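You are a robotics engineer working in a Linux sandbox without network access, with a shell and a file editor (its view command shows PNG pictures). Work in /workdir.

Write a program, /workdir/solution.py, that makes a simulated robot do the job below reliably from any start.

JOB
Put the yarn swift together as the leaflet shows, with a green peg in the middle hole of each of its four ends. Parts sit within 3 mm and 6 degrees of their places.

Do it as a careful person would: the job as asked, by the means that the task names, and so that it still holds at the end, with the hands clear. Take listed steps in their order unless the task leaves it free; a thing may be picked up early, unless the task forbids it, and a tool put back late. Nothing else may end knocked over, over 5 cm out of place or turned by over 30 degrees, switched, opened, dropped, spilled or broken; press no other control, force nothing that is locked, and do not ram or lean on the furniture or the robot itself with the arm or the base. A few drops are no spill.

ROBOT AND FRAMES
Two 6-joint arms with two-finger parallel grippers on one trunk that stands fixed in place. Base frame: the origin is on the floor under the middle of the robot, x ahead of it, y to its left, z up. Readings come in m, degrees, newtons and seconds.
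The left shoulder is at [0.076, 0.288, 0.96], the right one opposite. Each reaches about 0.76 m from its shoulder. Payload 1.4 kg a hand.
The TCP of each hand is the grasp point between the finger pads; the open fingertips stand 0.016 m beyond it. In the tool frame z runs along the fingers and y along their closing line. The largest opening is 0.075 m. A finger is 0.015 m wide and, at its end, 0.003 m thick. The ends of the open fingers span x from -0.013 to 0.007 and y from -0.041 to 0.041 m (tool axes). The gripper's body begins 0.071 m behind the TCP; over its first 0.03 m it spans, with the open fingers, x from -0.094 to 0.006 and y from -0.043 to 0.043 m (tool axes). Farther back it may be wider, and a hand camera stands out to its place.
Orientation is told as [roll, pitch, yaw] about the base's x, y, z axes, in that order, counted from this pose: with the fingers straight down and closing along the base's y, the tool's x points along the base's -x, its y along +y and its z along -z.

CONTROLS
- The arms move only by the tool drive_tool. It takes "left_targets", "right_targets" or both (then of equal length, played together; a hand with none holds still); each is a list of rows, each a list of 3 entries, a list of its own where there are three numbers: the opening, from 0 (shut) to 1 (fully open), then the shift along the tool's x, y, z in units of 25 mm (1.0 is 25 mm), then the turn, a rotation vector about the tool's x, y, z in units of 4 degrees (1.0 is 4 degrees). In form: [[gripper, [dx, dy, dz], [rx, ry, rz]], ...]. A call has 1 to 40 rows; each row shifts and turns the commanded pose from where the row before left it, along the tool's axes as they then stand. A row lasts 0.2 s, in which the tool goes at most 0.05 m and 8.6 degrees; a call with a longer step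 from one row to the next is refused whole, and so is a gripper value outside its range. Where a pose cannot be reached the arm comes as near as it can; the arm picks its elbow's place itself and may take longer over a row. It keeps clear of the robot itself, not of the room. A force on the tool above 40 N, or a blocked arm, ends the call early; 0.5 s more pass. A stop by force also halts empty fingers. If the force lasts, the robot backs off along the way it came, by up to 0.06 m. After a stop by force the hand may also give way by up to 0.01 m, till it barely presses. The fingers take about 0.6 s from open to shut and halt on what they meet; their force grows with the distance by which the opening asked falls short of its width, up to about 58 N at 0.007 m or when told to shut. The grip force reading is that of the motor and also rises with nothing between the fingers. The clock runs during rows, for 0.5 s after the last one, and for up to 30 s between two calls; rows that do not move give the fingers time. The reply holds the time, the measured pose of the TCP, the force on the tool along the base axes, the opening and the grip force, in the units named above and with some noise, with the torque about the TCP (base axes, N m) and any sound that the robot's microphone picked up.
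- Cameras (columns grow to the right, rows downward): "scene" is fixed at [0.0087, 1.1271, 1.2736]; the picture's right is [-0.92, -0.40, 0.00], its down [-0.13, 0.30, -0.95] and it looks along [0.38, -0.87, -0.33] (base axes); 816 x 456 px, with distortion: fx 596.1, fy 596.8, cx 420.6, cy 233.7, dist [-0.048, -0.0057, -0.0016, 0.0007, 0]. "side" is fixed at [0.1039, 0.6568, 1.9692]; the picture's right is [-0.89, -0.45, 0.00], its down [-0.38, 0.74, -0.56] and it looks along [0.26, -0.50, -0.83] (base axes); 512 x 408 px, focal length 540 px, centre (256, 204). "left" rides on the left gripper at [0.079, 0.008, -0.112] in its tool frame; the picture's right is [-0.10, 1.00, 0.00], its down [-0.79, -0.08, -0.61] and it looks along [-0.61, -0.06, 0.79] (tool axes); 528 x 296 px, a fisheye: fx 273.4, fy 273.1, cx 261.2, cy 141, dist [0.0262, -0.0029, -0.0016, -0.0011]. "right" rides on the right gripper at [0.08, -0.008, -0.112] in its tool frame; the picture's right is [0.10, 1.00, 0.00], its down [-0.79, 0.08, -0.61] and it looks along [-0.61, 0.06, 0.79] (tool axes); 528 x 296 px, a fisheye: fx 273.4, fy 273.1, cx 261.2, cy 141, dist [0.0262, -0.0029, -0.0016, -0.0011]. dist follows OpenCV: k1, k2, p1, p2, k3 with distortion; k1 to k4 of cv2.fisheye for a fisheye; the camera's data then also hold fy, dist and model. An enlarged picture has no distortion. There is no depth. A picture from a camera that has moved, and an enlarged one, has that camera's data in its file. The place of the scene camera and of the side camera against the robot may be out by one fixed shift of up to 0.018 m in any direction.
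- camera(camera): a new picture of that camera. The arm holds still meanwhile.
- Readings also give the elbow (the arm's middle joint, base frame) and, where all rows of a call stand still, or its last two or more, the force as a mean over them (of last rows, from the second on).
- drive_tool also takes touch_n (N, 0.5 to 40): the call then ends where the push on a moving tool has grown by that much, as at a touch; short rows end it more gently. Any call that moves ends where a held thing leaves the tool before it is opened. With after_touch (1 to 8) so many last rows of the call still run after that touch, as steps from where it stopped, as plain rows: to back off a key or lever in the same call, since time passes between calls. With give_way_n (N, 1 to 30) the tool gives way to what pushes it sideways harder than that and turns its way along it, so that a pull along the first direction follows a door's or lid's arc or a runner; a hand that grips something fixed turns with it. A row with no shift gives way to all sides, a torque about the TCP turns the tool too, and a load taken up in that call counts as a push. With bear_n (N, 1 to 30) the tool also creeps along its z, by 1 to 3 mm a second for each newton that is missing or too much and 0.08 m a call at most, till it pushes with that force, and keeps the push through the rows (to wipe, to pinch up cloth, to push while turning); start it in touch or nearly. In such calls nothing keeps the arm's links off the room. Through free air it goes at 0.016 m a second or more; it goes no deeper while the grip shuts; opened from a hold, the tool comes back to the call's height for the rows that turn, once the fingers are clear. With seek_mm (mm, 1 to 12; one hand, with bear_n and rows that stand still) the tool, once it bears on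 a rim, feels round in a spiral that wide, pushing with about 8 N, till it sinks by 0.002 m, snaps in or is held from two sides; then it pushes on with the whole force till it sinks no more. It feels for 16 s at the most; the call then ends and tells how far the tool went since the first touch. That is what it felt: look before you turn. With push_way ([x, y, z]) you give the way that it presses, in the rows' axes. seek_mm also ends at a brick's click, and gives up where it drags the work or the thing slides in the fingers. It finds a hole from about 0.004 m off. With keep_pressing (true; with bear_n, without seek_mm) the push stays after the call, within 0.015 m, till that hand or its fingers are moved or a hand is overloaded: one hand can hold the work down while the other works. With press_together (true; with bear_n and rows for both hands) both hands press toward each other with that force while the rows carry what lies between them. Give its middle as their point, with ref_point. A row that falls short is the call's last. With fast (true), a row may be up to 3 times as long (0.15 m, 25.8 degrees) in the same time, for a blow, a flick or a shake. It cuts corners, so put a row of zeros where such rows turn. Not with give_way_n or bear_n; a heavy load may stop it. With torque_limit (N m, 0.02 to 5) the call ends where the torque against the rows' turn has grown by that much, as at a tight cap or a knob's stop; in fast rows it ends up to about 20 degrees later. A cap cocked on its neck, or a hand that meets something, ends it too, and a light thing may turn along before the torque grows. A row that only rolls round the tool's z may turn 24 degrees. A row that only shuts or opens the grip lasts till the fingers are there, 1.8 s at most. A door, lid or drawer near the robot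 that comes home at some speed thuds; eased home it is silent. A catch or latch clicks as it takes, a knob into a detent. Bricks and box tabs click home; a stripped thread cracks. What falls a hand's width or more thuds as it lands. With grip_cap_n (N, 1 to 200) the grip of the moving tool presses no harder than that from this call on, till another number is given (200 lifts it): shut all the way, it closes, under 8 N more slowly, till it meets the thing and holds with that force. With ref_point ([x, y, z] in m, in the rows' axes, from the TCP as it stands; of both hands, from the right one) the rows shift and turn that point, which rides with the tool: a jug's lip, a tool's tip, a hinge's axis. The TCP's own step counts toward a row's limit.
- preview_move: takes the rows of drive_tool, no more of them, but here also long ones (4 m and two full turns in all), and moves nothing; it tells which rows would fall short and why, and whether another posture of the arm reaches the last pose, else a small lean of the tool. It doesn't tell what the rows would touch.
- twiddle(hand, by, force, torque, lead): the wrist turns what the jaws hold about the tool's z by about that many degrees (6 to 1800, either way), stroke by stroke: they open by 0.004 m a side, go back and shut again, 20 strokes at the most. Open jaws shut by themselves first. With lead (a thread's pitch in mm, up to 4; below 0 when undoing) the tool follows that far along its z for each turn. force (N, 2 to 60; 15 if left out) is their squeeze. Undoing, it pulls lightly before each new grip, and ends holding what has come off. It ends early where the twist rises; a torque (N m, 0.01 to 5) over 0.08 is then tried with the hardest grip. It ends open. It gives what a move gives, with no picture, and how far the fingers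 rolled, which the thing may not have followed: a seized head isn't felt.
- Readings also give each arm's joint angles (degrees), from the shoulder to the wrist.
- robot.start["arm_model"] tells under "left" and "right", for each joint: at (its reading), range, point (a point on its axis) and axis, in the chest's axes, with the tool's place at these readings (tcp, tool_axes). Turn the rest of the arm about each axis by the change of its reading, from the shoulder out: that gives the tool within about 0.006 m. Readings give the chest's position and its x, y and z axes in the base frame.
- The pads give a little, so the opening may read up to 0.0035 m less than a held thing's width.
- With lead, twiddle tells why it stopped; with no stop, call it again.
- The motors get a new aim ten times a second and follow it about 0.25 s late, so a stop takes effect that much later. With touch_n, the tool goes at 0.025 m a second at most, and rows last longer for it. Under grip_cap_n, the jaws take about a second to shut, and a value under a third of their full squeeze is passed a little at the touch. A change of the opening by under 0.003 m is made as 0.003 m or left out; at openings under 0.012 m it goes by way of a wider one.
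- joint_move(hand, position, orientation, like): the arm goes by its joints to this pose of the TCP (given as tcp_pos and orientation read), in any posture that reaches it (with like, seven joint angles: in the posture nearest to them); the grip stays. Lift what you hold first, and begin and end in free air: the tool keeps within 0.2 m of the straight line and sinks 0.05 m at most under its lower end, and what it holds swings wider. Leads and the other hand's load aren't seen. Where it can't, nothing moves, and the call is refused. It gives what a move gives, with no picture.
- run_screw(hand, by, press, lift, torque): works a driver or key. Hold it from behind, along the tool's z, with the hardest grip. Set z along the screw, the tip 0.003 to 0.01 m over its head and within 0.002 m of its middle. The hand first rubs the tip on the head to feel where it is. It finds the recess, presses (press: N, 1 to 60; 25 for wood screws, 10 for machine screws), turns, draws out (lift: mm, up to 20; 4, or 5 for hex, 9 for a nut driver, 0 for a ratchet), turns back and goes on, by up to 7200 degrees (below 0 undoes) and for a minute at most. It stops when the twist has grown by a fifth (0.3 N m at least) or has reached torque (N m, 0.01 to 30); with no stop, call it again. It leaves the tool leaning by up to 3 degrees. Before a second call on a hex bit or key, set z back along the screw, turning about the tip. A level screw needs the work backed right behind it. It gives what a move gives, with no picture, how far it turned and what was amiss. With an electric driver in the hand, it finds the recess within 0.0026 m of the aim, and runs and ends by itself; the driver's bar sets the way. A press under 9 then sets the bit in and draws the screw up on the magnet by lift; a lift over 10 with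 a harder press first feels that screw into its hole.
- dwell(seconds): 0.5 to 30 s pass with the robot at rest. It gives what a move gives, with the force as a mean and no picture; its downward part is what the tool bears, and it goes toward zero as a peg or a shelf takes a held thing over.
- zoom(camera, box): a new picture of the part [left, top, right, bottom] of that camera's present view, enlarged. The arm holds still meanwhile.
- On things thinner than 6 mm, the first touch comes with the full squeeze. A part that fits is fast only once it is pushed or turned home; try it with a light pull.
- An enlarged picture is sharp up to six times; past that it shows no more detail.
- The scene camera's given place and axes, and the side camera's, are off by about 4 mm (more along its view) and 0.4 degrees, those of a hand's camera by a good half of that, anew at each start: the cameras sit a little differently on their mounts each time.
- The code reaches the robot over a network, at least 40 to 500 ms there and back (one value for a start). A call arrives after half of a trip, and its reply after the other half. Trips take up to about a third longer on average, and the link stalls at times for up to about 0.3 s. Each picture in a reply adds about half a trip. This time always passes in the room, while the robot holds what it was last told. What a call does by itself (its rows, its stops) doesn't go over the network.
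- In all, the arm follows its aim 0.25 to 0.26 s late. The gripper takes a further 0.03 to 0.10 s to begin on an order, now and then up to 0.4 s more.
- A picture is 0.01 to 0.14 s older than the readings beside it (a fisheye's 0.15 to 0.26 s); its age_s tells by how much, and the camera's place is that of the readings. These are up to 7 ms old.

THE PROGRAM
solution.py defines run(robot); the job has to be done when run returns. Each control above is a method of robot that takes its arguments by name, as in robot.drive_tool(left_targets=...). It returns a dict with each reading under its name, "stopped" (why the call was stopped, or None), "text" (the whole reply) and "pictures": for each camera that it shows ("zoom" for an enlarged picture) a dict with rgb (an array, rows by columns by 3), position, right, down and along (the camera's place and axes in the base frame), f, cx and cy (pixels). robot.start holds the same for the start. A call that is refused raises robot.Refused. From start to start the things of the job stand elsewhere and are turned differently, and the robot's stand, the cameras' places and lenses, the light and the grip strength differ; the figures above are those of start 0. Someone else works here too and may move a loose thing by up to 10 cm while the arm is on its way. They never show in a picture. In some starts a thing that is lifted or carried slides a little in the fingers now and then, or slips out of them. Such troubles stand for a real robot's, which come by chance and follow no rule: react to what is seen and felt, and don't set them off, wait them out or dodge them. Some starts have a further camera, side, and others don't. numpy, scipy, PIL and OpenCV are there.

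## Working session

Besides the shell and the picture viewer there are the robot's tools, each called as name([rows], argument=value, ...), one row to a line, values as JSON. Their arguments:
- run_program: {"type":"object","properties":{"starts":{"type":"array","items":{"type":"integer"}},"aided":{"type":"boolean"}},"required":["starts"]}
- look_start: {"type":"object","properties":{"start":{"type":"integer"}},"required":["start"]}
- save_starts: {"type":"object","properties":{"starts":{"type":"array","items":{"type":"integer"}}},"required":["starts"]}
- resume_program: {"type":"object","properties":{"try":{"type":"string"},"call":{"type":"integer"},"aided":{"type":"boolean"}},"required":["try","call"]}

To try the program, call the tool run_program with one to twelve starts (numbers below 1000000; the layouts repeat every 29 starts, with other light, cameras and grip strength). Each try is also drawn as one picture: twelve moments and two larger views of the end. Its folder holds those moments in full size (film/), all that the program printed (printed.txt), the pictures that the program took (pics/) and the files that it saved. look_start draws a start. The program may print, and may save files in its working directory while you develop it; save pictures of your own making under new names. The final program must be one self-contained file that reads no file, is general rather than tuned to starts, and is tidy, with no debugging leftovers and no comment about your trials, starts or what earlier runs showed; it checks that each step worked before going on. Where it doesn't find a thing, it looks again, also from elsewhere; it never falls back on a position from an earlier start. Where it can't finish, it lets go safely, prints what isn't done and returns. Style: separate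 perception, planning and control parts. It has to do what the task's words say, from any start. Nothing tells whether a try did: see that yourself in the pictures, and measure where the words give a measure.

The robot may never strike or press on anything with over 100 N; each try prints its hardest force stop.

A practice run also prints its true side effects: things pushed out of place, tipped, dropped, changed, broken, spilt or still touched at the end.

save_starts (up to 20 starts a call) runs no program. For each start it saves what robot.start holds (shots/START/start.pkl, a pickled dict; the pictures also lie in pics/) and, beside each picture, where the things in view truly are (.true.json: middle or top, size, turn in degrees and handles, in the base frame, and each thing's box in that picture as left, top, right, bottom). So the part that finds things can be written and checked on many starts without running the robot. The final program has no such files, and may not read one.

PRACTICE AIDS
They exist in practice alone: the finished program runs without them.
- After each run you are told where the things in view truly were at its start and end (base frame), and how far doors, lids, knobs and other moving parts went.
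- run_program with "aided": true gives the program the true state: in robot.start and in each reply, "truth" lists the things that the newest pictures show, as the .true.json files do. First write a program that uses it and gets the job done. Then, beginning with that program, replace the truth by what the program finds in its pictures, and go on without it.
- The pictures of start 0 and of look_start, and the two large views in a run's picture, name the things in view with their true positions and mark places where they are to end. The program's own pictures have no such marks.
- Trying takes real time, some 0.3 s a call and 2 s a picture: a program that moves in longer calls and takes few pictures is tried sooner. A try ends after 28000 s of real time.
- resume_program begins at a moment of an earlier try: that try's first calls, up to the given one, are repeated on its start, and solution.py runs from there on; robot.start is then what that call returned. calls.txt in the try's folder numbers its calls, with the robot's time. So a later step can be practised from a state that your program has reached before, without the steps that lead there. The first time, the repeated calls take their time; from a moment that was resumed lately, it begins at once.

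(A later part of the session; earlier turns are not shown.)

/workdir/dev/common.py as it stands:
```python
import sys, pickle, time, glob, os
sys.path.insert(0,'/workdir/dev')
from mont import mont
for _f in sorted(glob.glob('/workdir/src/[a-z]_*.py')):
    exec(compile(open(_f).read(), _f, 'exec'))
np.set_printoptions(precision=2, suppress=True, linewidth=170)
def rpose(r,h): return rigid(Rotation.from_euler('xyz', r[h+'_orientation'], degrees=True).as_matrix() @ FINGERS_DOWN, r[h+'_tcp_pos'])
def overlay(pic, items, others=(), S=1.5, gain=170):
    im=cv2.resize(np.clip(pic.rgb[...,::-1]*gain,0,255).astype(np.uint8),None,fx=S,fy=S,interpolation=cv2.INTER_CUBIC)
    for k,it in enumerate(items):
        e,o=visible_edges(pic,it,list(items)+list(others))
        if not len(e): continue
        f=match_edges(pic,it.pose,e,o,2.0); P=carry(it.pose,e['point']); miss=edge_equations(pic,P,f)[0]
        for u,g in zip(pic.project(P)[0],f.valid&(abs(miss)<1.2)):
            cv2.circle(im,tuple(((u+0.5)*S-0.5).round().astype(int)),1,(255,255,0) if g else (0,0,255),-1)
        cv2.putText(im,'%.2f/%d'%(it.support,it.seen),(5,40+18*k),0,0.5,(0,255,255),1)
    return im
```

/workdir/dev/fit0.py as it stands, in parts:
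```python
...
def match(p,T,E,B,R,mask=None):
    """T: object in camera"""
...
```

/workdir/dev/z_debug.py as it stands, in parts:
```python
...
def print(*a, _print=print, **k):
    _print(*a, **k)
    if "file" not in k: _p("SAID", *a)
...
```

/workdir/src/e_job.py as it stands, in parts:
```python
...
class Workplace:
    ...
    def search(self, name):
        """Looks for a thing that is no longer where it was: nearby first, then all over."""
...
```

```bash
cd /workdir/dev; cat t107.py; echo ------; cat t108.py; echo ------; cat t109.py; cat ed.py; cat sm.py
```

```text
"""caches the looks of ease_off, of the helper's first look after the grip, and of unsteadied plug_ins"""
from relook import *
import re
out=[]
for f in sorted(sum([glob.glob('/workdir/runs/'+p+'_start*') for p in sys.argv[1].split(',')],[])):
    if not os.path.exists(f+'/rec.pkl'): continue
    R=Run(f); mode=None; helper=False; k=0
    for line in open(f+'/trace.txt'):
        if 'RIG' in line or 'SAID The yarn' in line: break
        if line.startswith('STEP'): helper=False; mode=None
        if '> steady' in line: helper=True; mode='pre'
        elif 'jaw 0' in line and mode=='pre': mode='grip'; k+=1
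        elif '> ease_off' in line: mode='ease'
        elif '> plug_in' in line: mode=None if helper else 'lone'; k+=not helper
        elif '> let_go' in line or '> recover' in line: mode=None
        m=re.match(r'\s+#(\d+) [lr] ',line)
        if not m or mode not in('grip','ease','lone'): continue
        n=int(m[1]); kind=mode
        if mode=='grip': mode=None
        try:
            if kind=='lone' and float(re.search(r' h(-?[\d.]+)',line)[1])>26: continue
            b,seen,fits,q=R.look(n)
        except Exception as e: continue
        if not b.load: continue
        sc=b.scene; name=b.load.name; it=sc.things[name]
        host=min(ARMS,key=lambda a:abs(carry(inverse(sc.things[a].pose),it.place)[1]))
        way=np.sign(carry(inverse(sc.things[host].pose),it.place)[0]); pl=shift(way*PEG_HOLE,0,BAR_HEIGHT/2)
        T=R.truth(n) or []; tp=min([t for t in T if 'yarn peg' in t['name']],key=lambda t:np.linalg.norm(np.subtract(t['centre'],it.place)[:2]),default=None)
        hub=[t for t in T if t['name'].endswith('base')]; opp=None
        if tp and hub:
            o=2*np.array(hub[0]['centre'])-tp['centre']; opp=next((t['centre'][2] for t in T if 'yarn peg' in t['name'] and np.linalg.norm((o-t['centre'])[:2])<0.01),None)
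        out.append(dict(run=f[-12:],n=n,k=k,kind=kind,peg=it.pose,seat=sc.things[host].pose@pl,level=sc.place_of(host)@pl,eye=b.hand.eye,host=host,seen=seen,hub=sc.swift[:3,3],
            slopes=sc.slopes(),rest=b.load.slopes,doubt={a:sc.things[a].doubt for a in ARMS},true=tp,opp=opp,strain=b.hand.strain,hand=b.hand.pose,read=b.hand.read,tarms=[t['tilt'] for t in T if t['name'].endswith('swift arm')]))
pickle.dump(out,open('ease_%s.pkl'%sys.argv[1].replace(',','_'),'wb')); print(len(out))
------
from common import *
import collections
D=sum([pickle.load(open(f,'rb')) for f in ('ease_071_060.pkl','ease_067_065.pkl')],[])
def vals(d):
    loc=inverse(d['seat'])@d['peg']; raw=loc[2,3]; sight=unit(d['seat'][:3,:3].T@(d['peg'][:3,3]-d['eye'])); o=loc[:3,3]
    s=-(o[:2]@sight[:2])/(sight[:2]@sight[:2]); cor=raw+s*sight[2]
    dip=(d['level']-d['seat'])[2,3]
    tr=np.nan if not d['true'] else d['true']['centre'][2]-0.822
    out=unit((d['seat'][:3,3]-d['hub'])*(1,1,0))
    tilt=-(d['slopes'][d['host']]-d['rest'][d['host']])@out*0.105 if d['host'] in d['rest'] else np.nan
    return dict(raw=1e3*raw,cor=1e3*cor,dip=1e3*dip,tr=1e3*tr,tilt=1e3*tilt,el=np.degrees(np.arcsin(-sight[2])),lean=lean_of(loc),dbt=np.degrees(np.sqrt(d['doubt'][d['host']][4,4])),seen=d['host'] in d['seen'],opp=np.nan if d['opp'] is None else 1e3*(d['opp']-0.822))
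if __name__=='__main__':
  for kind in ('grip','ease'):
    V=[(d,vals(d)) for d in D if d['kind']==kind]
    W=[(d,v) for d,v in V if v['seen'] and np.isfinite(v['tr'])]
    print(kind,len(V),len(W),'elev',np.percentile([v['el'] for d,v in W],[0,50,100]),'doubt',np.percentile([v['dbt'] for d,v in W],[5,25,50,75,95,100]))
    for nm,f in (('raw',lambda v:v['raw']),('cor',lambda v:v['cor']),('half',lambda v:(v['cor']+v['raw'])/2)):
        e=np.array([f(v)-v['tilt']-v['tr'] for d,v in W]); print('  ',nm,'mean %.2f sd %.2f'%(np.nanmean(e),np.nanstd(e)),np.nanpercentile(e,[0,2,10,50,90,98,100]))
    for lo,hi in ((0,.2),(.2,.3),(.3,.4),(.4,.5),(.5,9)):
        e=np.array([v['cor']-v['tilt']-v['tr'] for d,v in W if lo<=v['dbt']<hi]); 
        if len(e): print('   doubt',lo,hi,len(e),'mean %.2f sd %.2f'%(np.nanmean(e),np.nanstd(e)))
    if kind=='grip': print('   true lift at grip',collections.Counter(round(v['tr']) for d,v in W))
    for d,v in V:
        if abs(v['raw']-v['cor'])>0.9 or abs(v['cor']-v['tilt']-v['tr'])>1.2 or not v['seen']: print('     ',d['run'],d['n'],' '.join('%s %.2f'%kv for kv in v.items()))
------
from t108 import *
G=collections.defaultdict(list)
for d in D:
    if d['kind']=='lone': G[d['run'],d['k']].append((d,vals(d)))
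for (run,k),L in G.items():
    dips=[v['dip'] for d,v in L]; last=L[-1][1]
    free=[v['dip'] for d,v in L if v['raw']>18.5] or dips[:1]
    print(run,k,'n%2d'%len(L),'base %.2f med %.2f'%(np.median(free),np.median(dips)),'| last raw %.2f cor %.2f dip %.2f true %.0f dbt %.2f'%(last['raw'],last['cor'],last['dip'],last['tr'],last['dbt']),'| dips',' '.join('%.1f'%x for x in dips[-9:]))
def edit(p, pairs):
    p='/workdir/src/'+p; s=open(p).read()
    for a,b in pairs:
        assert s.count(a)==1,(p,s.count(a),a[:70])
        s=s.replace(a,b)
    open(p,'w').write(s)
def between(p,start,end,new):
    p='/workdir/src/'+p; s=open(p).read(); a=s.index(start); b=s.index(end,a) if end else len(s)
    open(p,'w').write(s[:a]+new+s[b:])
"""sm.py RUN [starts] : one line per step"""
import sys,glob,re
for f in sorted(glob.glob(f'/workdir/runs/{sys.argv[1]}_start*/trace.txt'),key=lambda f:int(re.search(r'start(\d+)',f)[1])):
    s=re.search(r'start(\d+)',f)[1]
    if sys.argv[2:] and s not in sys.argv[2:]: continue
    out=f'== {s}:'; cur=None; W=[]
    for l in open(f):
        if l.startswith('STEP'): m=re.match(r'STEP (.*) #(\d+)',l); out+=' | '+(m[1][:2]+m[1].split()[-1][0] if ' ' in m[1] else m[1][:2])+'#'+m[2]+' '
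        elif l.startswith('TAKE'): m=re.search(r'(left|right) tilt (\d+).*cost (\d+)',l); out+=m[1][0].upper()+m[2]+(f'c{m[3]}' if int(m[3])>15 else '')
        elif '> dive' in l: out+='d'
        elif 'stir' in l: out+='s'
        elif l.startswith('SAID'): out+=' <'+l[5:].strip().replace('Trying again: ','')[:60]+'> '
        elif '> lose' in l: out+=' LOSE '
        elif '> search_swift' in l: out+=' SS '
        elif '> survey' in l and '|' in out: out+=' SURVEY '
        elif l.startswith('END') or 'Error' in l: out+=' '+l.strip()
        m=re.search(r'W\[(\S+) (\S+)\]',l)
        if m: W.append(max(abs(float(m[1])),abs(float(m[2]))))
    print(out[:900],'Wmax',max(W[4:] or [0]))
```

```bash
cd /workdir; grep -n "class Scene" -A175 src/b_perception.py
```

```text
447:class Scene:
448-    """Where the things were last seen."""
449-
450-    def __init__(self):
451-        self.things = {}
452-        self.lost = {}      # where things were last known to be before they went missing
453-        self.built = {}     # the parts of the swift so far, each with its place on the base
454-        self.swift = None   # the base's pose, as all the parts on its pin tell it
455-        self.spin = 0.0     # how far the arms have turned on the pin
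456-        self.sockets = []   # those that pegs were taken from
457-        self.snags = []     # where fingertips were held up on their way to a part
458-        self.other_hand = []    # the hand that is not at work, while it is near the swift
459-
460-    def besides(self, *names):
461-        things = [item for name, item in self.things.items() if name not in names]
462-        return things + self.sockets + self.snags + self.other_hand
463-
464-    def boards(self):
465-        return [self.things[name] for name in BOARDS if name in self.things]
466-
467-    def obstacles(self, *names):
468-        """The things but these, and the room that the seated pegs would sweep if the arms turned."""
469-        pegs = [self.place_of(name) for name in PEGS if name in self.built]
470-        sweep = [Item(PEGS_SWEEP, level(*self.swift[:2, 3], pose[2, 3])) for pose in pegs[:1]]
471-        return self.besides(*names) + sweep
472-
473-    def place_of(self, name):
474-        return self.swift @ turn("z", 0.0 if name in STAND else self.spin) @ self.built[name]
475-
476-    def slopes(self):
477-        """For each arm on the pin, the way in which it rises and how steeply."""
478-        axes = {name: self.things[name].pose[:3, 0] for name in ARMS if name in self.built}
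479-        return {name: axis * axis[2] for name, axis in axes.items()}
480-
481-    def expected(self, name):
482-        """The thing as remembered; set exactly level if it seems to rest as it should."""
483-        item = self.things[name]
484-        if item.held:
485-            return item
486-        if item.shape is PEG:
487-            return Item(PEG, item.pose, spread((2, 5), 5, (4, 2), 0.01))
488-        x, y, z = item.place
489-        on_board = nearest_gap([(x, y, TABLE + 0.003)], self.boards()) < 0
490-        if item.shape is BOARD:
491-            rest, lean = TABLE + BOARD_SIZE[2], 0.4
492-        elif item.shape is DISC:
493-            rest, lean = TABLE + on_board * BOARD_SIZE[2] + DISC_HEIGHT / 2, 0.3
494-        elif item.shape.boxes:
495-            rest, lean = TABLE + on_board * RAIL_TOP + BAR_HEIGHT / 2, 0.1
496-        else:
497-            rest, lean = TABLE + SOCKET_TOP, 1.2
498-        yaw = 3 if item.shape.boxes else 0.01
499-        if name in self.built:
500-            rocks = name not in STAND and "upper arm" in self.built
501-            return Item(item.shape, self.place_of(name), spread(3, 0.4, max(lean, 1.0 * rocks), yaw))
502-        if lean_of(item.pose) < 2.5 and z < rest + 0.004 + 0.01 * item.remoteness:
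503-            return Item(item.shape, level(x, y, rest, yaw_of(item.pose)), spread(5, 0.4, lean, yaw))
504-        return Item(item.shape, item.pose, spread(5, 3, (1, 2) if item.shape.boxes else 3, yaw))
505-
506-    def update(self, items, unsure=()):
507-        """Remembers the items; hidden parts of the swift follow those that were seen."""
508-        self.things.update(items)
509-        on_pin = {name: items[name] for name in self.built if name in items and name not in (*PEGS, *unsure)}
510-        if not on_pin:
511-            return
512-
513-        def turned(names):
514-            turns = [wrap(yaw_of(on_pin[name].pose) - yaw_of(self.place_of(name)), 180)
515-                     for name in names if name in on_pin]
516-            return np.mean(turns) if turns else 0.0
517-
518-        weights = [item.pose[:2, :2] @ np.linalg.inv(item.doubt)[:2, :2] @ item.pose[:2, :2].T
519-                   for item in on_pin.values()]
520-        centre = np.linalg.solve(sum(weights), sum(w @ item.place[:2] for w, item in zip(weights, on_pin.values())))
521-        self.swift = level(*centre, self.swift[2, 3], yaw_of(self.swift) + turned(FEET))
522-        self.spin += turned(ARMS)
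523-        self.arrange(set(self.built) - set(items))
524-
525-    def settle(self, name):
526-        self.things[name] = replace(self.things[name], pose=self.expected(name).pose)
527-
528-    def reorient(self, name, spin):
529-        """Turns a part's frame about its axis, by an angle that leaves the part looking the same."""
530-        self.things[name] = replace(self.things[name], pose=self.things[name].pose @ turn("z", spin))
531-        if name in self.built:
532-            self.built[name] = self.built[name] @ turn("z", spin)
533-
534-    def arrange(self, names):
535-        for name in names:
536-            self.things[name] = replace(self.things[name], pose=self.place_of(name))
537-
538-
539-class Reckoning:
540-    """A Kalman filter over both arms' errors and the things' places (x, y and yaw).
541-
542-    A thing seen from two postures shows how the arm errs, and that in turn corrects the places
543-    of all the things that this arm has seen.
544-    """
545-    ARM_DOUBT = np.array([0.5, 0.8, 0.8, 4, 2, 4, 2.5, 2.5, 2.5, 25, 25, 25, 1, 1, 2, 0.3, 0.2, 0.2])
546-    TIP_DOUBT = 0.004       # the readings are much truer in position than in orientation
547-    PLANAR = [0, 1, 5]
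548-    UNKNOWN, RESTLESS = spread(100, 0, 0, 30)[PLANAR], spread(0.7, 0, 0, 0.3)[PLANAR]
549-
550-    def __init__(self, arms, scene):
551-        self.arms, self.scene = arms, scene
552-        self.joints = {arm.side: np.zeros(6) for arm in arms}
553-        blocks = {arm.side: self._arm_doubt(arm) for arm in arms}
554-        blocks.update(dict.fromkeys(SHAPES, np.diag(self.UNKNOWN**2)))
555-        self.covariance = block_diag(*blocks.values())
556-        ends = np.cumsum([len(block) for block in blocks.values()])
557-        self.slots = {name: np.arange(end - len(blocks[name]), end) for name, end in zip(blocks, ends)}
558-
559-    def _arm_doubt(self, arm):
560-        doubt = np.diag(self.ARM_DOUBT**2)
561-        slope = arm.sensitivity(shift(*ARM_ROOT[arm.side] + (0.38, 0, -0.1)) @ pointing(10))[:3]
562-        gain = doubt @ slope.T @ np.linalg.inv(slope @ doubt @ slope.T + self.TIP_DOUBT**2 * np.eye(3))
563-        return doubt - gain @ slope @ doubt
564-
565-    def _fade(self, slots, kept, sizes):
566-        self.covariance[slots] *= kept
567-        self.covariance[:, slots] *= kept
568-        self.covariance[slots, slots] += np.square(sizes)
569-
570-    def forget(self, name):
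571-        self._fade(self.slots[name], 0.0, self.UNKNOWN)
572-
573-    def expect(self, arm, read):
574-        """The tool's likely true pose at a new reading, and the covariance of that."""
575-        joints, slots = joints_of(arm.side, read)[0], self.slots[arm.side]
576-        kept = 0.98 * np.exp(-np.linalg.norm(joints - self.joints[arm.side]) / 60)
577-        sway = self.ARM_DOUBT[arm.SWAY] * (1 + (arm.joint_errors(read)[2] / 12)**2)
578-        self._fade(slots[arm.SWAY], kept, sway * np.sqrt(1 - kept**2))
579-        arm.errors[arm.SWAY] *= kept
580-        self.joints[arm.side] = joints
581-        slope = arm.sensitivity(read)
582-        doubt = slope @ self.covariance[np.ix_(slots, slots)] @ slope.T
583-        return arm.true_pose(read), doubt + np.diag(spread(0.1, 0.1, 0.01, 0.01)**2)
584-
585-    def learn(self, arm, read, tool, items, guesses):
586-        """Takes in items as a picture with the tool at this pose shows them, and as they were expected."""
587-        guesses = dict(guesses)
588-        for name, item in sorted(items.items(), key=lambda pair: pair[1].remoteness):
589-            built = name in self.scene.built
590-            if item.held or item.shape is PEG or built and name in PEGS:
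591-                continue
592-            mark = "base" if built else name
593-            self._fade(self.slots[mark], 1.0, self.RESTLESS)
594-            for moved in (False, True):
595-                if moved:
596-                    self.forget(mark)
597-                seen = item.moved(arm.true_pose(read) @ inverse(tool))
598-                change = self._update(*self._surprise(arm, read, mark, seen, guesses[name], built and name in ARMS))
599-                if change is not None:
600-                    self._apply(change, guesses)
601-                    break
602-
603-    def _surprise(self, arm, read, mark, seen, guess, spins):
604-        """How the thing as seen differs from the guess: the difference, its slope and its noise."""
605-        axes = block_diag(seen.pose[:3, :3], seen.pose[:3, :3])
606-        loose = guess.spread.copy()
607-        loose[self.PLANAR] = 0.0005, 0.0005, 0.003 if seen.shape.boxes and not spins else 1.0
608-        lever = np.eye(6)
609-        lever[:3, 3:] = np.cross(np.eye(3), seen.place - arm.true_pose(read)[:3, 3]).T
610-        slope = np.zeros((6, len(self.covariance)))
611-        slope[:, self.slots[arm.side]] = -lever @ arm.sensitivity(read)
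612-        slope[self.PLANAR, self.slots[mark]] = 1.0
613-        return (sway_between(guess.pose, seen.pose) + axes @ seen.remainder, slope,
614-                axes @ (seen.doubt + np.diag(loose**2)) @ axes.T)
615-
616-    def _update(self, surprise, slope, noise):
617-        """The change that explains the surprise, or None if that is beyond belief."""
618-        weight = np.linalg.inv(slope @ self.covariance @ slope.T + noise)
619-        if surprise @ weight @ surprise > 25:
620-            return None
621-        gain = self.covariance @ slope.T @ weight
622-        self.covariance -= gain @ slope @ self.covariance
```

```bash
cd /workdir/dev; python3 t109.py | cut -c1-200
```

```text
060_start158 1 n14 base -1.23 med -0.76 | last raw 1.66 cor 1.76 dip -0.51 true 2 dbt 0.17 | dips -0.7 -0.7 -0.6 -0.8 -0.7 -0.6 -0.7 -0.8 -0.5
060_start159 1 n14 base -0.06 med 0.03 | last raw 0.13 cor -0.03 dip 0.18 true 0 dbt 0.20 | dips 0.0 -0.1 0.2 0.1 0.1 0.2 0.0 0.2 0.2
060_start174 1 n11 base -0.60 med -0.34 | last raw -0.28 cor 0.32 dip -0.04 true 0 dbt 0.20 | dips -0.5 -0.4 -0.3 -0.4 -0.3 -0.3 -0.3 -0.3 -0.0
060_start177 1 n 9 base -1.29 med -1.08 | last raw 0.34 cor 0.08 dip -0.97 true 1 dbt 0.22 | dips -1.2 -1.3 -1.3 -1.1 -1.1 -1.1 -1.1 -0.9 -1.0
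060_start178 1 n11 base -0.57 med -0.42 | last raw 0.02 cor -0.07 dip 0.01 true 0 dbt 0.15 | dips -0.4 -0.4 -0.4 -0.5 -0.5 -0.4 -0.4 -0.4 0.0
060_start179 1 n 8 base -1.02 med -0.75 | last raw 1.49 cor 1.14 dip -0.73 true 1 dbt 0.22 | dips -1.0 -0.9 -0.7 -0.8 -0.7 -0.7 -0.8 -0.7
060_start180 1 n 9 base -0.96 med -0.79 | last raw 1.55 cor 1.25 dip -0.72 true 2 dbt 0.21 | dips -1.0 -0.9 -1.0 -0.9 -0.7 -0.8 -0.8 -0.7 -0.7
060_start181 1 n10 base -1.30 med -1.11 | last raw 0.12 cor 0.01 dip -0.59 true 0 dbt 0.21 | dips -1.1 -1.2 -1.2 -1.1 -1.1 -1.0 -1.1 1.1 -0.6
060_start182 1 n 9 base -0.66 med -0.56 | last raw 1.32 cor 1.11 dip -0.56 true 1 dbt 0.22 | dips -0.7 -0.6 -0.8 -0.2 -0.7 -0.5 -0.5 -0.6 -0.6
060_start183 1 n10 base -0.17 med -0.15 | last raw 1.00 cor 1.47 dip -0.21 true 2 dbt 0.20 | dips -0.2 -0.1 -0.2 -0.1 -0.2 -0.1 -0.1 1.3 -0.2
060_start184 1 n 8 base -0.52 med -0.29 | last raw 1.34 cor 1.09 dip -0.28 true 1 dbt 0.23 | dips -0.5 -0.6 -0.3 -0.3 -0.4 -0.2 -0.2 -0.3
060_start185 1 n 8 base -1.08 med -1.04 | last raw 2.07 cor 2.12 dip -0.90 true 3 dbt 0.17 | dips -1.1 -1.2 -1.0 -1.0 -1.1 -0.9 -0.9 -0.9
/071_start24 1 n18 base -0.99 med -0.83 | last raw 1.87 cor 2.24 dip -0.41 true 3 dbt 0.24 | dips -0.8 -1.0 -0.6 -0.6 -0.6 -0.4 -0.5 -0.4 -0.4
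/071_start48 1 n 8 base -0.60 med -0.44 | last raw -0.10 cor 0.10 dip 0.32 true -1 dbt 0.20 | dips -0.6 -0.6 -0.6 -0.4 -0.5 -0.4 -0.4 0.3
/071_start48 6 n11 base 0.05 med 0.10 | last raw 0.23 cor -0.04 dip -0.06 true 0 dbt 0.06 | dips -0.7 0.3 0.2 1.0 2.6 0.1 0.1 0.0 -0.1
/071_start48 7 n14 base -0.48 med -0.42 | last raw 0.67 cor 1.04 dip -0.85 true 1 dbt 0.18 | dips -0.4 -0.4 -0.4 -0.6 0.1 -0.1 1.7 -0.5 -0.8
/071_start49 1 n11 base -0.48 med -0.41 | last raw 1.40 cor 1.22 dip -0.37 true 2 dbt 0.16 | dips -0.6 -0.5 -0.5 -0.3 -0.4 -0.3 -0.3 -0.4 -0.4
/071_start50 1 n11 base -1.19 med -1.02 | last raw 0.39 cor -0.21 dip -0.86 true 1 dbt 0.17 | dips -1.2 -1.1 -1.0 -1.1 -0.9 -1.0 -0.8 -0.7 -0.9
/071_start51 1 n 9 base -0.67 med -0.48 | last raw 1.15 cor 1.78 dip -0.47 true 2 dbt 0.21 | dips -0.6 -0.7 -0.7 -0.3 -0.3 -0.5 -0.4 -0.5 -0.5
/071_start52 1 n12 base -0.73 med -0.59 | last raw -0.10 cor 0.08 dip -0.50 true 0 dbt 0.16 | dips -0.8 -0.7 -0.6 -0.7 -0.5 -0.4 -0.5 -0.4 -0.5
/071_start53 1 n 9 base -1.24 med -0.94 | last raw 2.06 cor 2.35 dip -0.79 true 3 dbt 0.20 | dips -1.2 -1.2 -1.2 -0.9 -1.1 -0.9 -0.8 -0.9 -0.8
/071_start54 1 n13 base -0.69 med -0.78 | last raw 0.82 cor 1.59 dip -0.68 true 2 dbt 0.15 | dips -0.0 3.2 -1.0 -1.1 -1.0 -0.9 -0.8 -0.8 -0.7
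/071_start55 1 n 9 base -0.71 med -0.71 | last raw 0.14 cor 0.35 dip -0.68 true 0 dbt 0.22 | dips -0.7 0.0 -0.9 -0.8 -0.8 -0.7 -0.7 -0.6 -0.7
/071_start56 1 n11 base -0.12 med -0.19 | last raw 0.27 cor 0.07 dip 0.42 true -1 dbt 0.20 | dips -0.2 -0.2 -0.2 -0.2 -0.2 -0.3 -0.2 -0.3 0.4
/071_start57 1 n11 base -0.64 med -0.64 | last raw 2.06 cor 2.13 dip -0.58 true 3 dbt 0.17 | dips -0.7 -0.6 -0.8 -0.5 -0.6 -0.7 -0.5 -0.5 -0.6
/071_start82 1 n11 base -0.85 med -0.75 | last raw 1.95 cor 2.11 dip -0.55 true 2 dbt 0.19 | dips -0.9 -0.8 -0.9 -0.3 -1.0 -0.7 -0.6 -0.6 -0.6
065_start186 1 n14 base -0.60 med -0.41 | last raw 0.21 cor -0.02 dip 0.45 true -1 dbt 0.15 | dips -0.4 -0.4 -0.3 -0.6 -0.4 -0.4 -0.4 0.9 0.4
065_start187 1 n10 base -0.79 med -0.67 | last raw 1.11 cor 1.06 dip -0.41 true 1 dbt 0.15 | dips -0.9 -0.8 -0.8 -0.6 -0.7 -0.6 -0.5 -0.5 -0.4
065_start188 1 n14 base 0.02 med 0.06 | last raw -0.16 cor -0.24 dip 0.13 true 0 dbt 0.21 | dips -0.0 0.1 0.2 0.2 0.0 0.1 0.2 0.2 0.1
065_start189 1 n10 base -1.24 med -0.94 | last raw 1.32 cor 0.81 dip -0.70 true 1 dbt 0.22 | dips -1.3 -1.2 -0.9 -0.6 -1.1 -1.0 -0.9 -0.8 -0.7
065_start190 1 n 7 base -0.98 med -0.86 | last raw -3.64 cor 0.74 dip -0.86 true 1 dbt 0.23 | dips -1.0 -0.7 -0.9 -0.9 -0.7 -0.7 -0.9
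065_start191 1 n16 base -0.50 med -0.44 | last raw 1.34 cor 0.67 dip -0.48 true 1 dbt 0.23 | dips 0.2 -0.4 -0.3 -0.4 -0.5 -0.4 -0.6 -0.4 -0.5
065_start192 1 n10 base -0.77 med -0.55 | last raw 0.87 cor -0.49 dip -0.54 true 1 dbt 0.22 | dips -0.8 -0.8 -0.6 -0.7 -0.1 -0.5 -0.5 -0.5 -0.5
065_start203 1 n12 base -0.70 med -0.53 | last raw 0.33 cor -0.00 dip -0.41 true 1 dbt 0.17 | dips -0.7 -0.5 -0.6 -0.5 -0.4 -0.6 -0.5 -0.4 -0.4
065_start204 1 n 8 base -0.43 med -0.44 | last raw 1.83 cor 1.35 dip -0.22 true 2 dbt 0.21 | dips -0.4 -0.4 -0.5 -0.4 -0.4 -0.3 -0.4 -0.2
065_start205 1 n 9 base 0.24 med 0.18 | last raw 1.22 cor 1.06 dip 0.10 true 1 dbt 0.21 | dips 0.2 0.3 0.2 0.2 0.1 0.2 0.2 0.2 0.1
065_start206 1 n 9 base -1.14 med -0.95 | last raw -0.23 cor -0.00 dip -0.46 true 0 dbt 0.22 | dips -1.1 -1.5 -1.3 -1.1 -0.9 -0.9 -0.8 -0.9 -0.5
065_start207 1 n 8 base -0.22 med -0.34 | last raw 2.08 cor 2.24 dip -0.43 true 2 dbt 0.16 | dips -0.2 -0.0 0.0 -0.5 -0.4 -0.5 -0.3 -0.4
067_start208 1 n 6 base -1.05 med -0.73 | last raw 2.14 cor 1.80 dip -0.65 true 2 dbt 0.22 | dips -1.1 -0.8 -0.9 -0.7 -0.6 -0.6
067_start209 1 n 9 base -0.09 med -0.17 | last raw 0.67 cor 0.58 dip -0.02 true 1 dbt 0.11 | dips -0.1 -0.1 -0.2 0.4 -0.2 -0.2 -0.2 -0.2 -0.0
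067_start210 1 n17 base -0.82 med -0.58 | last raw 1.36 cor 1.66 dip -0.43 true 2 dbt 0.21 | dips -0.8 -0.8 -0.7 -0.5 -0.6 -0.5 -0.5 -0.6 -0.4
067_start211 1 n12 base -0.96 med -0.64 | last raw 0.30 cor 0.49 dip -0.49 true 0 dbt 0.21 | dips -0.8 -0.6 -0.6 -0.7 -0.8 -0.6 -0.4 0.8 -0.5
067_start212 1 n10 base -0.20 med -0.21 | last raw 1.42 cor 1.52 dip -0.17 true 2 dbt 0.20 | dips -0.2 -0.3 -0.4 -0.2 -0.4 -0.1 -0.2 -0.2 -0.2
067_start213 1 n12 base -0.39 med -0.34 | last raw 0.68 cor 0.46 dip 0.08 true 1 dbt 0.22 | dips -0.3 -0.3 0.2 -0.4 -0.4 -0.3 -0.2 -0.4 0.1
067_start214 1 n13 base -1.20 med -1.06 | last raw -0.05 cor 0.11 dip 0.30 true -1 dbt 0.15 | dips -1.0 -0.5 0.0 -1.1 -1.1 -1.2 -1.0 -0.8 0.3
067_start215 1 n 7 base -0.49 med -0.42 | last raw 2.13 cor 1.75 dip -0.52 true 2 dbt 0.16 | dips -0.5 -0.5 -0.4 -0.4 -0.4 -0.4 -0.5
067_start216 1 n 9 base -1.51 med -1.08 | last raw -0.13 cor 0.03 dip -0.80 true 1 dbt 0.15 | dips -1.5 -1.3 -1.1 -1.1 -1.1 -0.9 -0.9 -0.8 -0.8
067_start217 1 n22 base 0.11 med 0.19 | last raw 0.39 cor 0.27 dip 0.15 true 2 dbt 0.20 | dips 0.1 0.2 0.5 0.3 0.2 0.2 0.3 0.4 0.1
```

```bash
cd /workdir; grep -n "STEP\|TAKE\|SAID\|> " runs/071_start48/trace.txt | sed -n 20,70p | cut -c1-150; awk '/STEP .* peg/{c++} c==1' runs/071_start48/trace.txt | tail -14 | cut -c1-170;  awk '/STEP .* peg/{c++} c==2' runs/071_start48/trace.txt | grep "#" | head -24 | cut -c1-170
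```

```text
63:     jaw 0 -> 45.9
72:   > dive [0.0 0.0]
77:   > sink
83:   > let_go
84:     jaw 66 -> 65.9
86:STEP lower arm #91 seat [0.389 -0.061 0.779] yaw -0 errors [-0.3 -0.3 0.1 0.8 2.5 -1.8][3 -4 3] [0.4 -0.1 0.7 2.6 -1.8 -0.4][17 1 -1]
87:TAKE lower arm #91 t=162.3 left tilt 15 x-48 spins 0 0 cost 1 at [0.431 0.269 0.763]
88:     jaw 52 -> 52.4
94:     jaw 0 -> 33.5
107:   > dive [0.0 0.0]
114:   > sink
117:   > let_go
118:     jaw 52 -> 52.6
120:STEP upper arm #125 seat [0.388 -0.060 0.780] yaw 90 errors [-0.2 -0.2 0.1 0.8 2.4 -1.9][3 -3 2] [0.4 -0.1 0.7 2.6 -1.8 -0.4][17 1 -0]
121:TAKE upper arm #125 t=208.4 left tilt 15 x-48 spins 0 180 cost 2 at [0.427 0.349 0.763]
122:     jaw 52 -> 52.6
128:     jaw 0 -> 33.5
135:   > dive [0.0 0.0]
140:   > sink
144:   > let_go
145:     jaw 52 -> 52.6
147:STEP third peg #151 seat [0.389 0.045 0.788] yaw 90 errors [-0.3 -0.3 0.3 0.7 2.5 -1.8][3 -4 2] [0.4 -0.1 0.7 2.6 -1.8 -0.4][17 1 -0]
148:TAKE third peg #151 t=248.1 right tilt 20 x0 spins 0 315 cost 0 at [0.354 -0.305 0.764]
149:     jaw 40 -> 40.0
157:     jaw 0 -> 14.6
161:   > plug_in
179:   > let_go
180:     jaw 40 -> 39.6
182:STEP second peg #187 seat [0.494 -0.081 0.788] yaw -9 errors [-0.4 -0.3 0.3 0.7 2.5 -1.8][3 -3 2] [0.4 -0.1 0.5 2.8 -1.8 -0.5][16 1 -1]
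183:TAKE second peg #187 t=311.9 right tilt 20 x0 spins 0 30 cost 1 at [0.452 -0.311 0.764]
184:     jaw 40 -> 39.6
190:     jaw 0 -> 14.6
192:   > steady left tilt 28 spin 240
193:TAKE third peg #197 t=328.8 left tilt 28 x0 spins 240 240 cost 1 at [0.406 0.040 0.788]
194:     jaw 40 -> 40.5
202:     jaw 0 -> 14.9
207:SAID Trying again: the swift is not where it was.
208:   > recover
209:   > ease_off
211:   > let_go
212:     jaw 40 -> 40.0
214:   > search_swift
219:   > steady left tilt 35 spin 240
220:TAKE third peg #226 t=397.8 left tilt 35 x0 spins 240 240 cost 2 at [0.444 0.021 0.788]
221:     jaw 40 -> 40.0
229:     jaw 0 -> 14.9
233:   > plug_in
255:   > let_go
256:     jaw 40 -> 39.6
257:   > ease_off
259:   > let_go
  #174 r p395 up99 W[2 0] h14.2 m[-0.2 -0.1] l0.2 t0.0 above14.8 dt[9.00 0.41]
     nudge err[-0.4 0.1 0.4] lag[0.1 1.1 1.7] F[-2 -1 0] w14.6
  #176 r p399 up99 W[2 0] h12.1 m[0.1 -0.1] l0.3 t0.0 above12.5 dt[9.00 0.36]
     nudge err[-0.0 0.8 -0.4] lag[0.5 1.5 1.2] F[0 -0 -0] w14.6
  #178 r p398 up99 W[2 1] h8.8 m[0.2 -0.1] l0.2 t0.0 above9.3 dt[9.00 0.39]
     nudge err[0.1 0.0 0.5] lag[0.0 1.1 1.3] F[-0 0 0] w14.6
  #180 r p399 up99 W[2 1] h6.9 m[0.3 -0.0] l0.1 t0.0 above7.3 dt[9.00 0.36]
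     nudge err[-0.6 0.7 -0.3] lag[-0.2 1.4 0.4] F[0 0 -0] w14.6
  #182 r p398 up99 W[1 1] h3.7 m[-0.0 -0.2] l0.4 t0.0 above4.0 dt[9.00 0.32]
     nudge err[0.2 -0.0 -1.8] lag[0.3 1.2 0.5] F[2 2 1] w14.6
  #184 r p398 ft99 up99 W[2 -0] h-0.1 m[0.2 0.0] l0.2 t0.0 above-0.4 dt[9.00 -0.03]
   > let_go
     jaw 40 -> 39.6
  #187 r p395 ft71 up99 W[3 3] h1.6 m[-0.5 0.4] l4.2 t0.0 spin-2.7
STEP second peg #187 seat [0.494 -0.081 0.788] yaw -9 errors [-0.4 -0.3 0.3 0.7 2.5 -1.8][3 -3 2] [0.4 -0.1 0.5 2.8 -1.8 -0.5][16 1 -1]
TAKE second peg #187 t=311.9 right tilt 20 x0 spins 0 30 cost 1 at [0.452 -0.311 0.764]
  #190 r p198 p296 W[2 -1] grasp[-0.8 0.9 102.0][-0.0 -0.3 0.1] spin-2.7
  #192 r p197 p296 W[2 -1] grasp[0.8 -1.8 62.9][-0.1 0.0 0.1] spin-2.7
  #194 r p195 p295 W[2 -0] grasp[-1.0 0.1 0.8][0.0 0.4 -0.2] spin-2.7
  #197 r p199 p296 W[2 -1] h10.3 m[-38.2 -231.4] l0.3 t0.0 above10.3 dt[9.00 9.00] spin-2.7
TAKE third peg #197 t=328.8 left tilt 28 x0 spins 240 240 cost 1 at [0.406 0.040 0.788]
  #200 l p399 W[0 2] spin-2.7
  #202 l p399 W[1 3] spin-2.7
  #204 l p397 W[1 3] spin-2.7
  #206 l p397 W[1 2] spin-2.7
  #208 l ba61 p375 ft76 W[2 2] h-0.3 m[38.9 21.1] l0.6 t0.0 above-0.3 dt[9.00 9.00] spin-2.7
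  #211 r p299 W[2 0] h42.0 m[-3.4 0.8] l0.5 t0.0 above42.0 dt[9.00 9.00] spin-2.7
  #212 r p299 W[2 0] h42.1 m[-3.3 0.8] l0.5 t0.0 above42.1 dt[9.00 9.00] spin-2.7
  #214 l ba60 p382 ft72 W[2 2] h0.1 m[39.3 21.2] l0.9 t0.0 above0.1 dt[9.00 9.00] spin-2.7
  #218 r p299 W[1 -1] h57.5 m[-4.2 0.3] l0.8 t0.0 above57.5 dt[9.00 9.00] spin-2.7
  #220 r ba61 p289 W[4 2] h207.7 m[-254.3 61.8] l5.5 t0.0 above207.7 dt[9.00 9.00] spin-2.7
  #221 r ba89 p291 p399 ft82 lo98 up98 W[2 1] h207.3 m[-215.9 91.7] l5.4 t0.0 above206.8 dt[-0.09 0.48] spin-27.7 SWIFT[0.391 -0.070]y-2
  #224 r ba85 p295 p399 ft86 lo99 up96 W[3 1] h207.8 m[-218.4 92.7] l5.3 t0.0 above207.2 dt[-0.03 0.56] spin-27.8
  #226 r ba98 p287 p396 ft87 lo99 up95 W[3 0] h191.3 m[-172.8 104.7] l10.1 t0.0 above191.1 dt[-0.10 0.93] spin-27.8
TAKE third peg #226 t=397.8 left tilt 35 x0 spins 240 240 cost 2 at [0.444 0.021 0.788]
  #229 l ba98 p399 ft99 lo99 up99 W[2 1] spin-27.8
  #231 l ba97 p399 ft98 lo99 up99 W[2 1] spin-27.8
  #233 l ba98 p395 ft99 lo96 up97 W[3 2] spin-27.8
```

```bash
cd /workdir; cat > dev/t110.py <<'E'
"""spin seen at the last look of each peg step, and at the first look of the swift in the next"""
import glob,re,sys
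for f in sorted(sum([glob.glob(f'/workdir/runs/{p}_start*/trace.txt') for p in sys.argv[1].split(',')],[])):
    out=[];on=False;last=0
    for l in open(f):
        if l.startswith('STEP') and 'peg' in l: on=True; out.append('|%.1f'%last)
        m=re.match(r'\s+#(\d+) [lr] (.*)',l)
        if m:
            s=re.search(r'spin(-?[\d.]+)',l); last=float(s[1]) if s else 0
        if on and '> let_go' in l: out.append('g%.1f'%last)
        if on and '> steady' in l: out.append('S')
    print(f.split('/')[-2],' '.join(out)[:200],'end %.1f'%last)
E
python3 dev/t110.py 060,065,067,071
```

```text
060_start158 |0.0 g0.0 |0.0 S g0.0 g0.0 |0.0 S g0.0 g0.0 |0.0 S g0.0 g0.0 end 0.0
060_start159 |0.0 g0.0 |0.0 S g0.0 g0.0 |0.0 S g0.0 g0.0 |0.0 S g0.0 g0.0 end 0.0
060_start174 |0.0 g0.0 |0.0 S g2.1 g1.7 |1.5 S g2.0 g1.6 |1.4 S g1.8 g1.1 end 1.9
060_start177 |0.0 g0.0 |0.0 S g0.0 g0.0 |0.0 S g0.0 g0.0 |0.0 S g0.0 g0.0 end 0.0
060_start178 |0.0 g0.0 |0.0 S g1.5 g0.0 |0.0 S g1.4 g1.0 |0.0 S g0.0 g1.3 end 1.3
060_start179 |0.0 g0.0 |0.0 S g0.0 g0.0 |0.0 S g0.0 g0.0 |0.0 S g0.0 g-1.3 end 0.0
060_start180 |0.0 g0.0 |0.0 S g0.0 g0.0 |0.0 S g0.0 g0.0 |0.0 S g0.0 g0.0 end 0.0
060_start181 |0.0 g0.0 |0.0 S g0.0 g0.0 |0.0 S g0.0 g0.0 |0.0 S g0.0 g0.0 end 0.0
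060_start182 |0.0 g0.0 |0.0 S g0.0 g0.0 |0.0 S g0.0 g0.0 |0.0 S g0.0 g0.0 end 0.0
060_start183 |0.0 g0.0 |0.0 S g0.0 g0.0 |0.0 S g-3.0 g-3.1 |-3.0 S g-2.8 g-2.8 end -2.6
060_start184 |0.0 g0.0 |0.0 S g0.0 g0.0 |0.0 S g-1.0 g0.0 |0.0 S g0.0 g0.0 end 0.0
060_start185 |0.0 g0.0 |0.0 S g0.0 g0.0 |0.0 S g0.0 g0.0 |0.0 S g0.0 g0.0 end 0.0
065_start186 |0.0 g0.0 |0.0 S g0.0 g0.0 |0.0 S g0.0 g0.0 |0.0 S g0.0 g0.0 end 3.0
065_start187 |0.0 g0.0 |0.0 S g0.0 g0.0 |0.0 S g0.0 g0.0 |0.0 S g0.0 g0.0 end 8.0
065_start188 |0.0 g0.0 |0.0 S g0.0 g0.0 |0.0 S g0.0 g0.0 |0.0 S g0.0 g0.0 end 0.0
065_start189 |0.0 g0.0 |0.0 S g0.0 g0.0 |0.0 S g0.0 g0.0 |0.0 S g-1.0 g0.0 end 0.0
065_start190 |0.0 g0.0 |0.0 S g0.0 g0.0 |0.0 S g0.0 g0.0 |0.0 S g0.0 g0.0 end 0.0
065_start191 |0.0 g0.0 |0.0 S g0.0 g0.0 |0.0 S g-2.3 g0.0 |0.0 S g-1.0 g0.0 end -38.6
065_start192 |0.0 g0.0 |0.0 S g0.0 g0.0 |0.0 S g0.0 g0.0 |0.0 S g-3.4 g-2.5 end -1.1
065_start203 |0.0 g0.0 |0.0 S g0.0 g0.0 |0.0 S g0.0 g1.0 |0.0 S g1.2 g1.1 end 0.0
065_start204 |0.0 g0.0 |0.0 S g0.0 g0.0 |0.0 S g0.0 g0.0 |0.0 S g0.0 g0.0 end -10.8
065_start205 |0.0 g0.0 |0.0 S g0.0 g0.0 |0.0 S g-1.9 g-1.8 |-1.7 S g-1.8 g-1.6 end -59.9
065_start206 |0.0 g0.0 |0.0 S g0.0 g0.0 |0.0 S g0.0 g0.0 |0.0 S g0.0 g0.0 end -6.0
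065_start207 |0.0 g0.0 |0.0 S g1.2 g0.0 |0.0 S g1.4 g1.0 |0.0 S g0.0 g0.0 end -3.8
067_start208 |0.0 g0.0 |0.0 S g0.0 g0.0 |0.0 S g0.0 g0.0 |0.0 S g0.0 g0.0 end 0.0
067_start209 |0.0 g0.0 |0.0 S g0.0 g0.0 |0.0 S g0.0 g0.0 |0.0 S g0.0 g0.0 end 0.0
067_start210 |0.0 g0.0 |0.0 S g0.0 g0.0 |0.0 S g0.0 g0.0 |0.0 S g0.0 g0.0 end 0.0
067_start211 |0.0 g0.0 |0.0 S g-1.4 g0.0 |-1.2 S g0.0 g0.0 |0.0 S g-1.2 g-1.3 end -1.1
067_start212 |0.0 g0.0 |0.0 S g0.0 g0.0 |0.0 S g0.0 g0.0 |0.0 S g0.0 g0.0 end 0.0
067_start213 |0.0 g0.0 |0.0 S g0.0 g0.0 |0.0 S g1.0 g0.0 |0.0 S g0.0 g0.0 end 0.0
067_start214 |0.0 g0.0 |0.0 S g0.0 g0.0 |0.0 S g0.0 g0.0 |0.0 S g0.0 g0.0 end 0.0
067_start215 |0.0 g0.0 |0.0 S g0.0 g0.0 |0.0 S g0.0 g0.0 |0.0 S g0.0 g0.0 end 0.0
067_start216 |0.0 g0.0 |0.0 S g0.0 g0.0 |0.0 S g0.0 g0.0 |0.0 S g0.0 g0.0 end 0.0
067_start217 |0.0 g0.0 |0.0 S g0.0 g0.0 |0.0 S g0.0 g0.0 |0.0 S g0.0 g0.0 end 0.0
067_start218  end 0.0
067_start219  end 0.0
071_start24 |0.0 g0.0 |0.0 S g0.0 g0.0 |0.0 S g0.0 g0.0 |0.0 S g0.0 g0.0 end 0.0
071_start48 |0.0 g0.0 |-2.7 S g-2.7 S g-28.7 g-28.5 |-28.5 S g-28.3 g-28.2 |-28.3 S g-27.4 g-27.4 |-27.3 g0.0 |0.0 g0.0 g4.1 g0.0 end 0.0
071_start49 |0.0 g0.0 |0.0 S g0.0 g0.0 |0.0 S g0.0 g0.0 |0.0 S g0.0 g0.0 end 0.0
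071_start50 |0.0 g0.0 |0.0 S g0.0 g0.0 |0.0 S g0.0 g0.0 |0.0 S g0.0 g0.0 end 0.0
071_start51 |0.0 g0.0 |0.0 S g0.0 g0.0 |0.0 S g1.1 g1.0 |1.1 S g0.0 g0.0 end 0.0
071_start52 |0.0 g0.0 |0.0 S g0.0 g0.0 |0.0 S g0.0 g0.0 |0.0 S g0.0 g0.0 end 0.0
071_start53 |0.0 g0.0 |0.0 S g2.2 g1.9 |2.0 S g1.6 g1.6 |1.6 S g1.4 g1.3 end 1.5
071_start54 |0.0 g0.0 |0.0 S g1.6 g1.4 |1.8 S g1.7 g1.6 |1.5 S g2.0 g0.0 end -24.1
071_start55 |0.0 g0.0 |0.0 S g0.0 g0.0 |0.0 S g0.0 g0.0 |0.0 S g0.0 g0.0 end 0.0
071_start56 |0.0 g0.0 |0.0 S g0.0 g0.0 |0.0 S g0.0 g0.0 |0.0 S g0.0 g0.0 end 0.0
071_start57 |0.0 g0.0 |0.0 S g0.0 g0.0 |0.0 S g0.0 g0.0 |0.0 S g0.0 g0.0 end 0.0
071_start82 |0.0 g0.0 |0.0 S g0.0 g0.0 |0.0 S g0.0 g0.0 |0.0 S g0.0 g0.0 end 0.0
```

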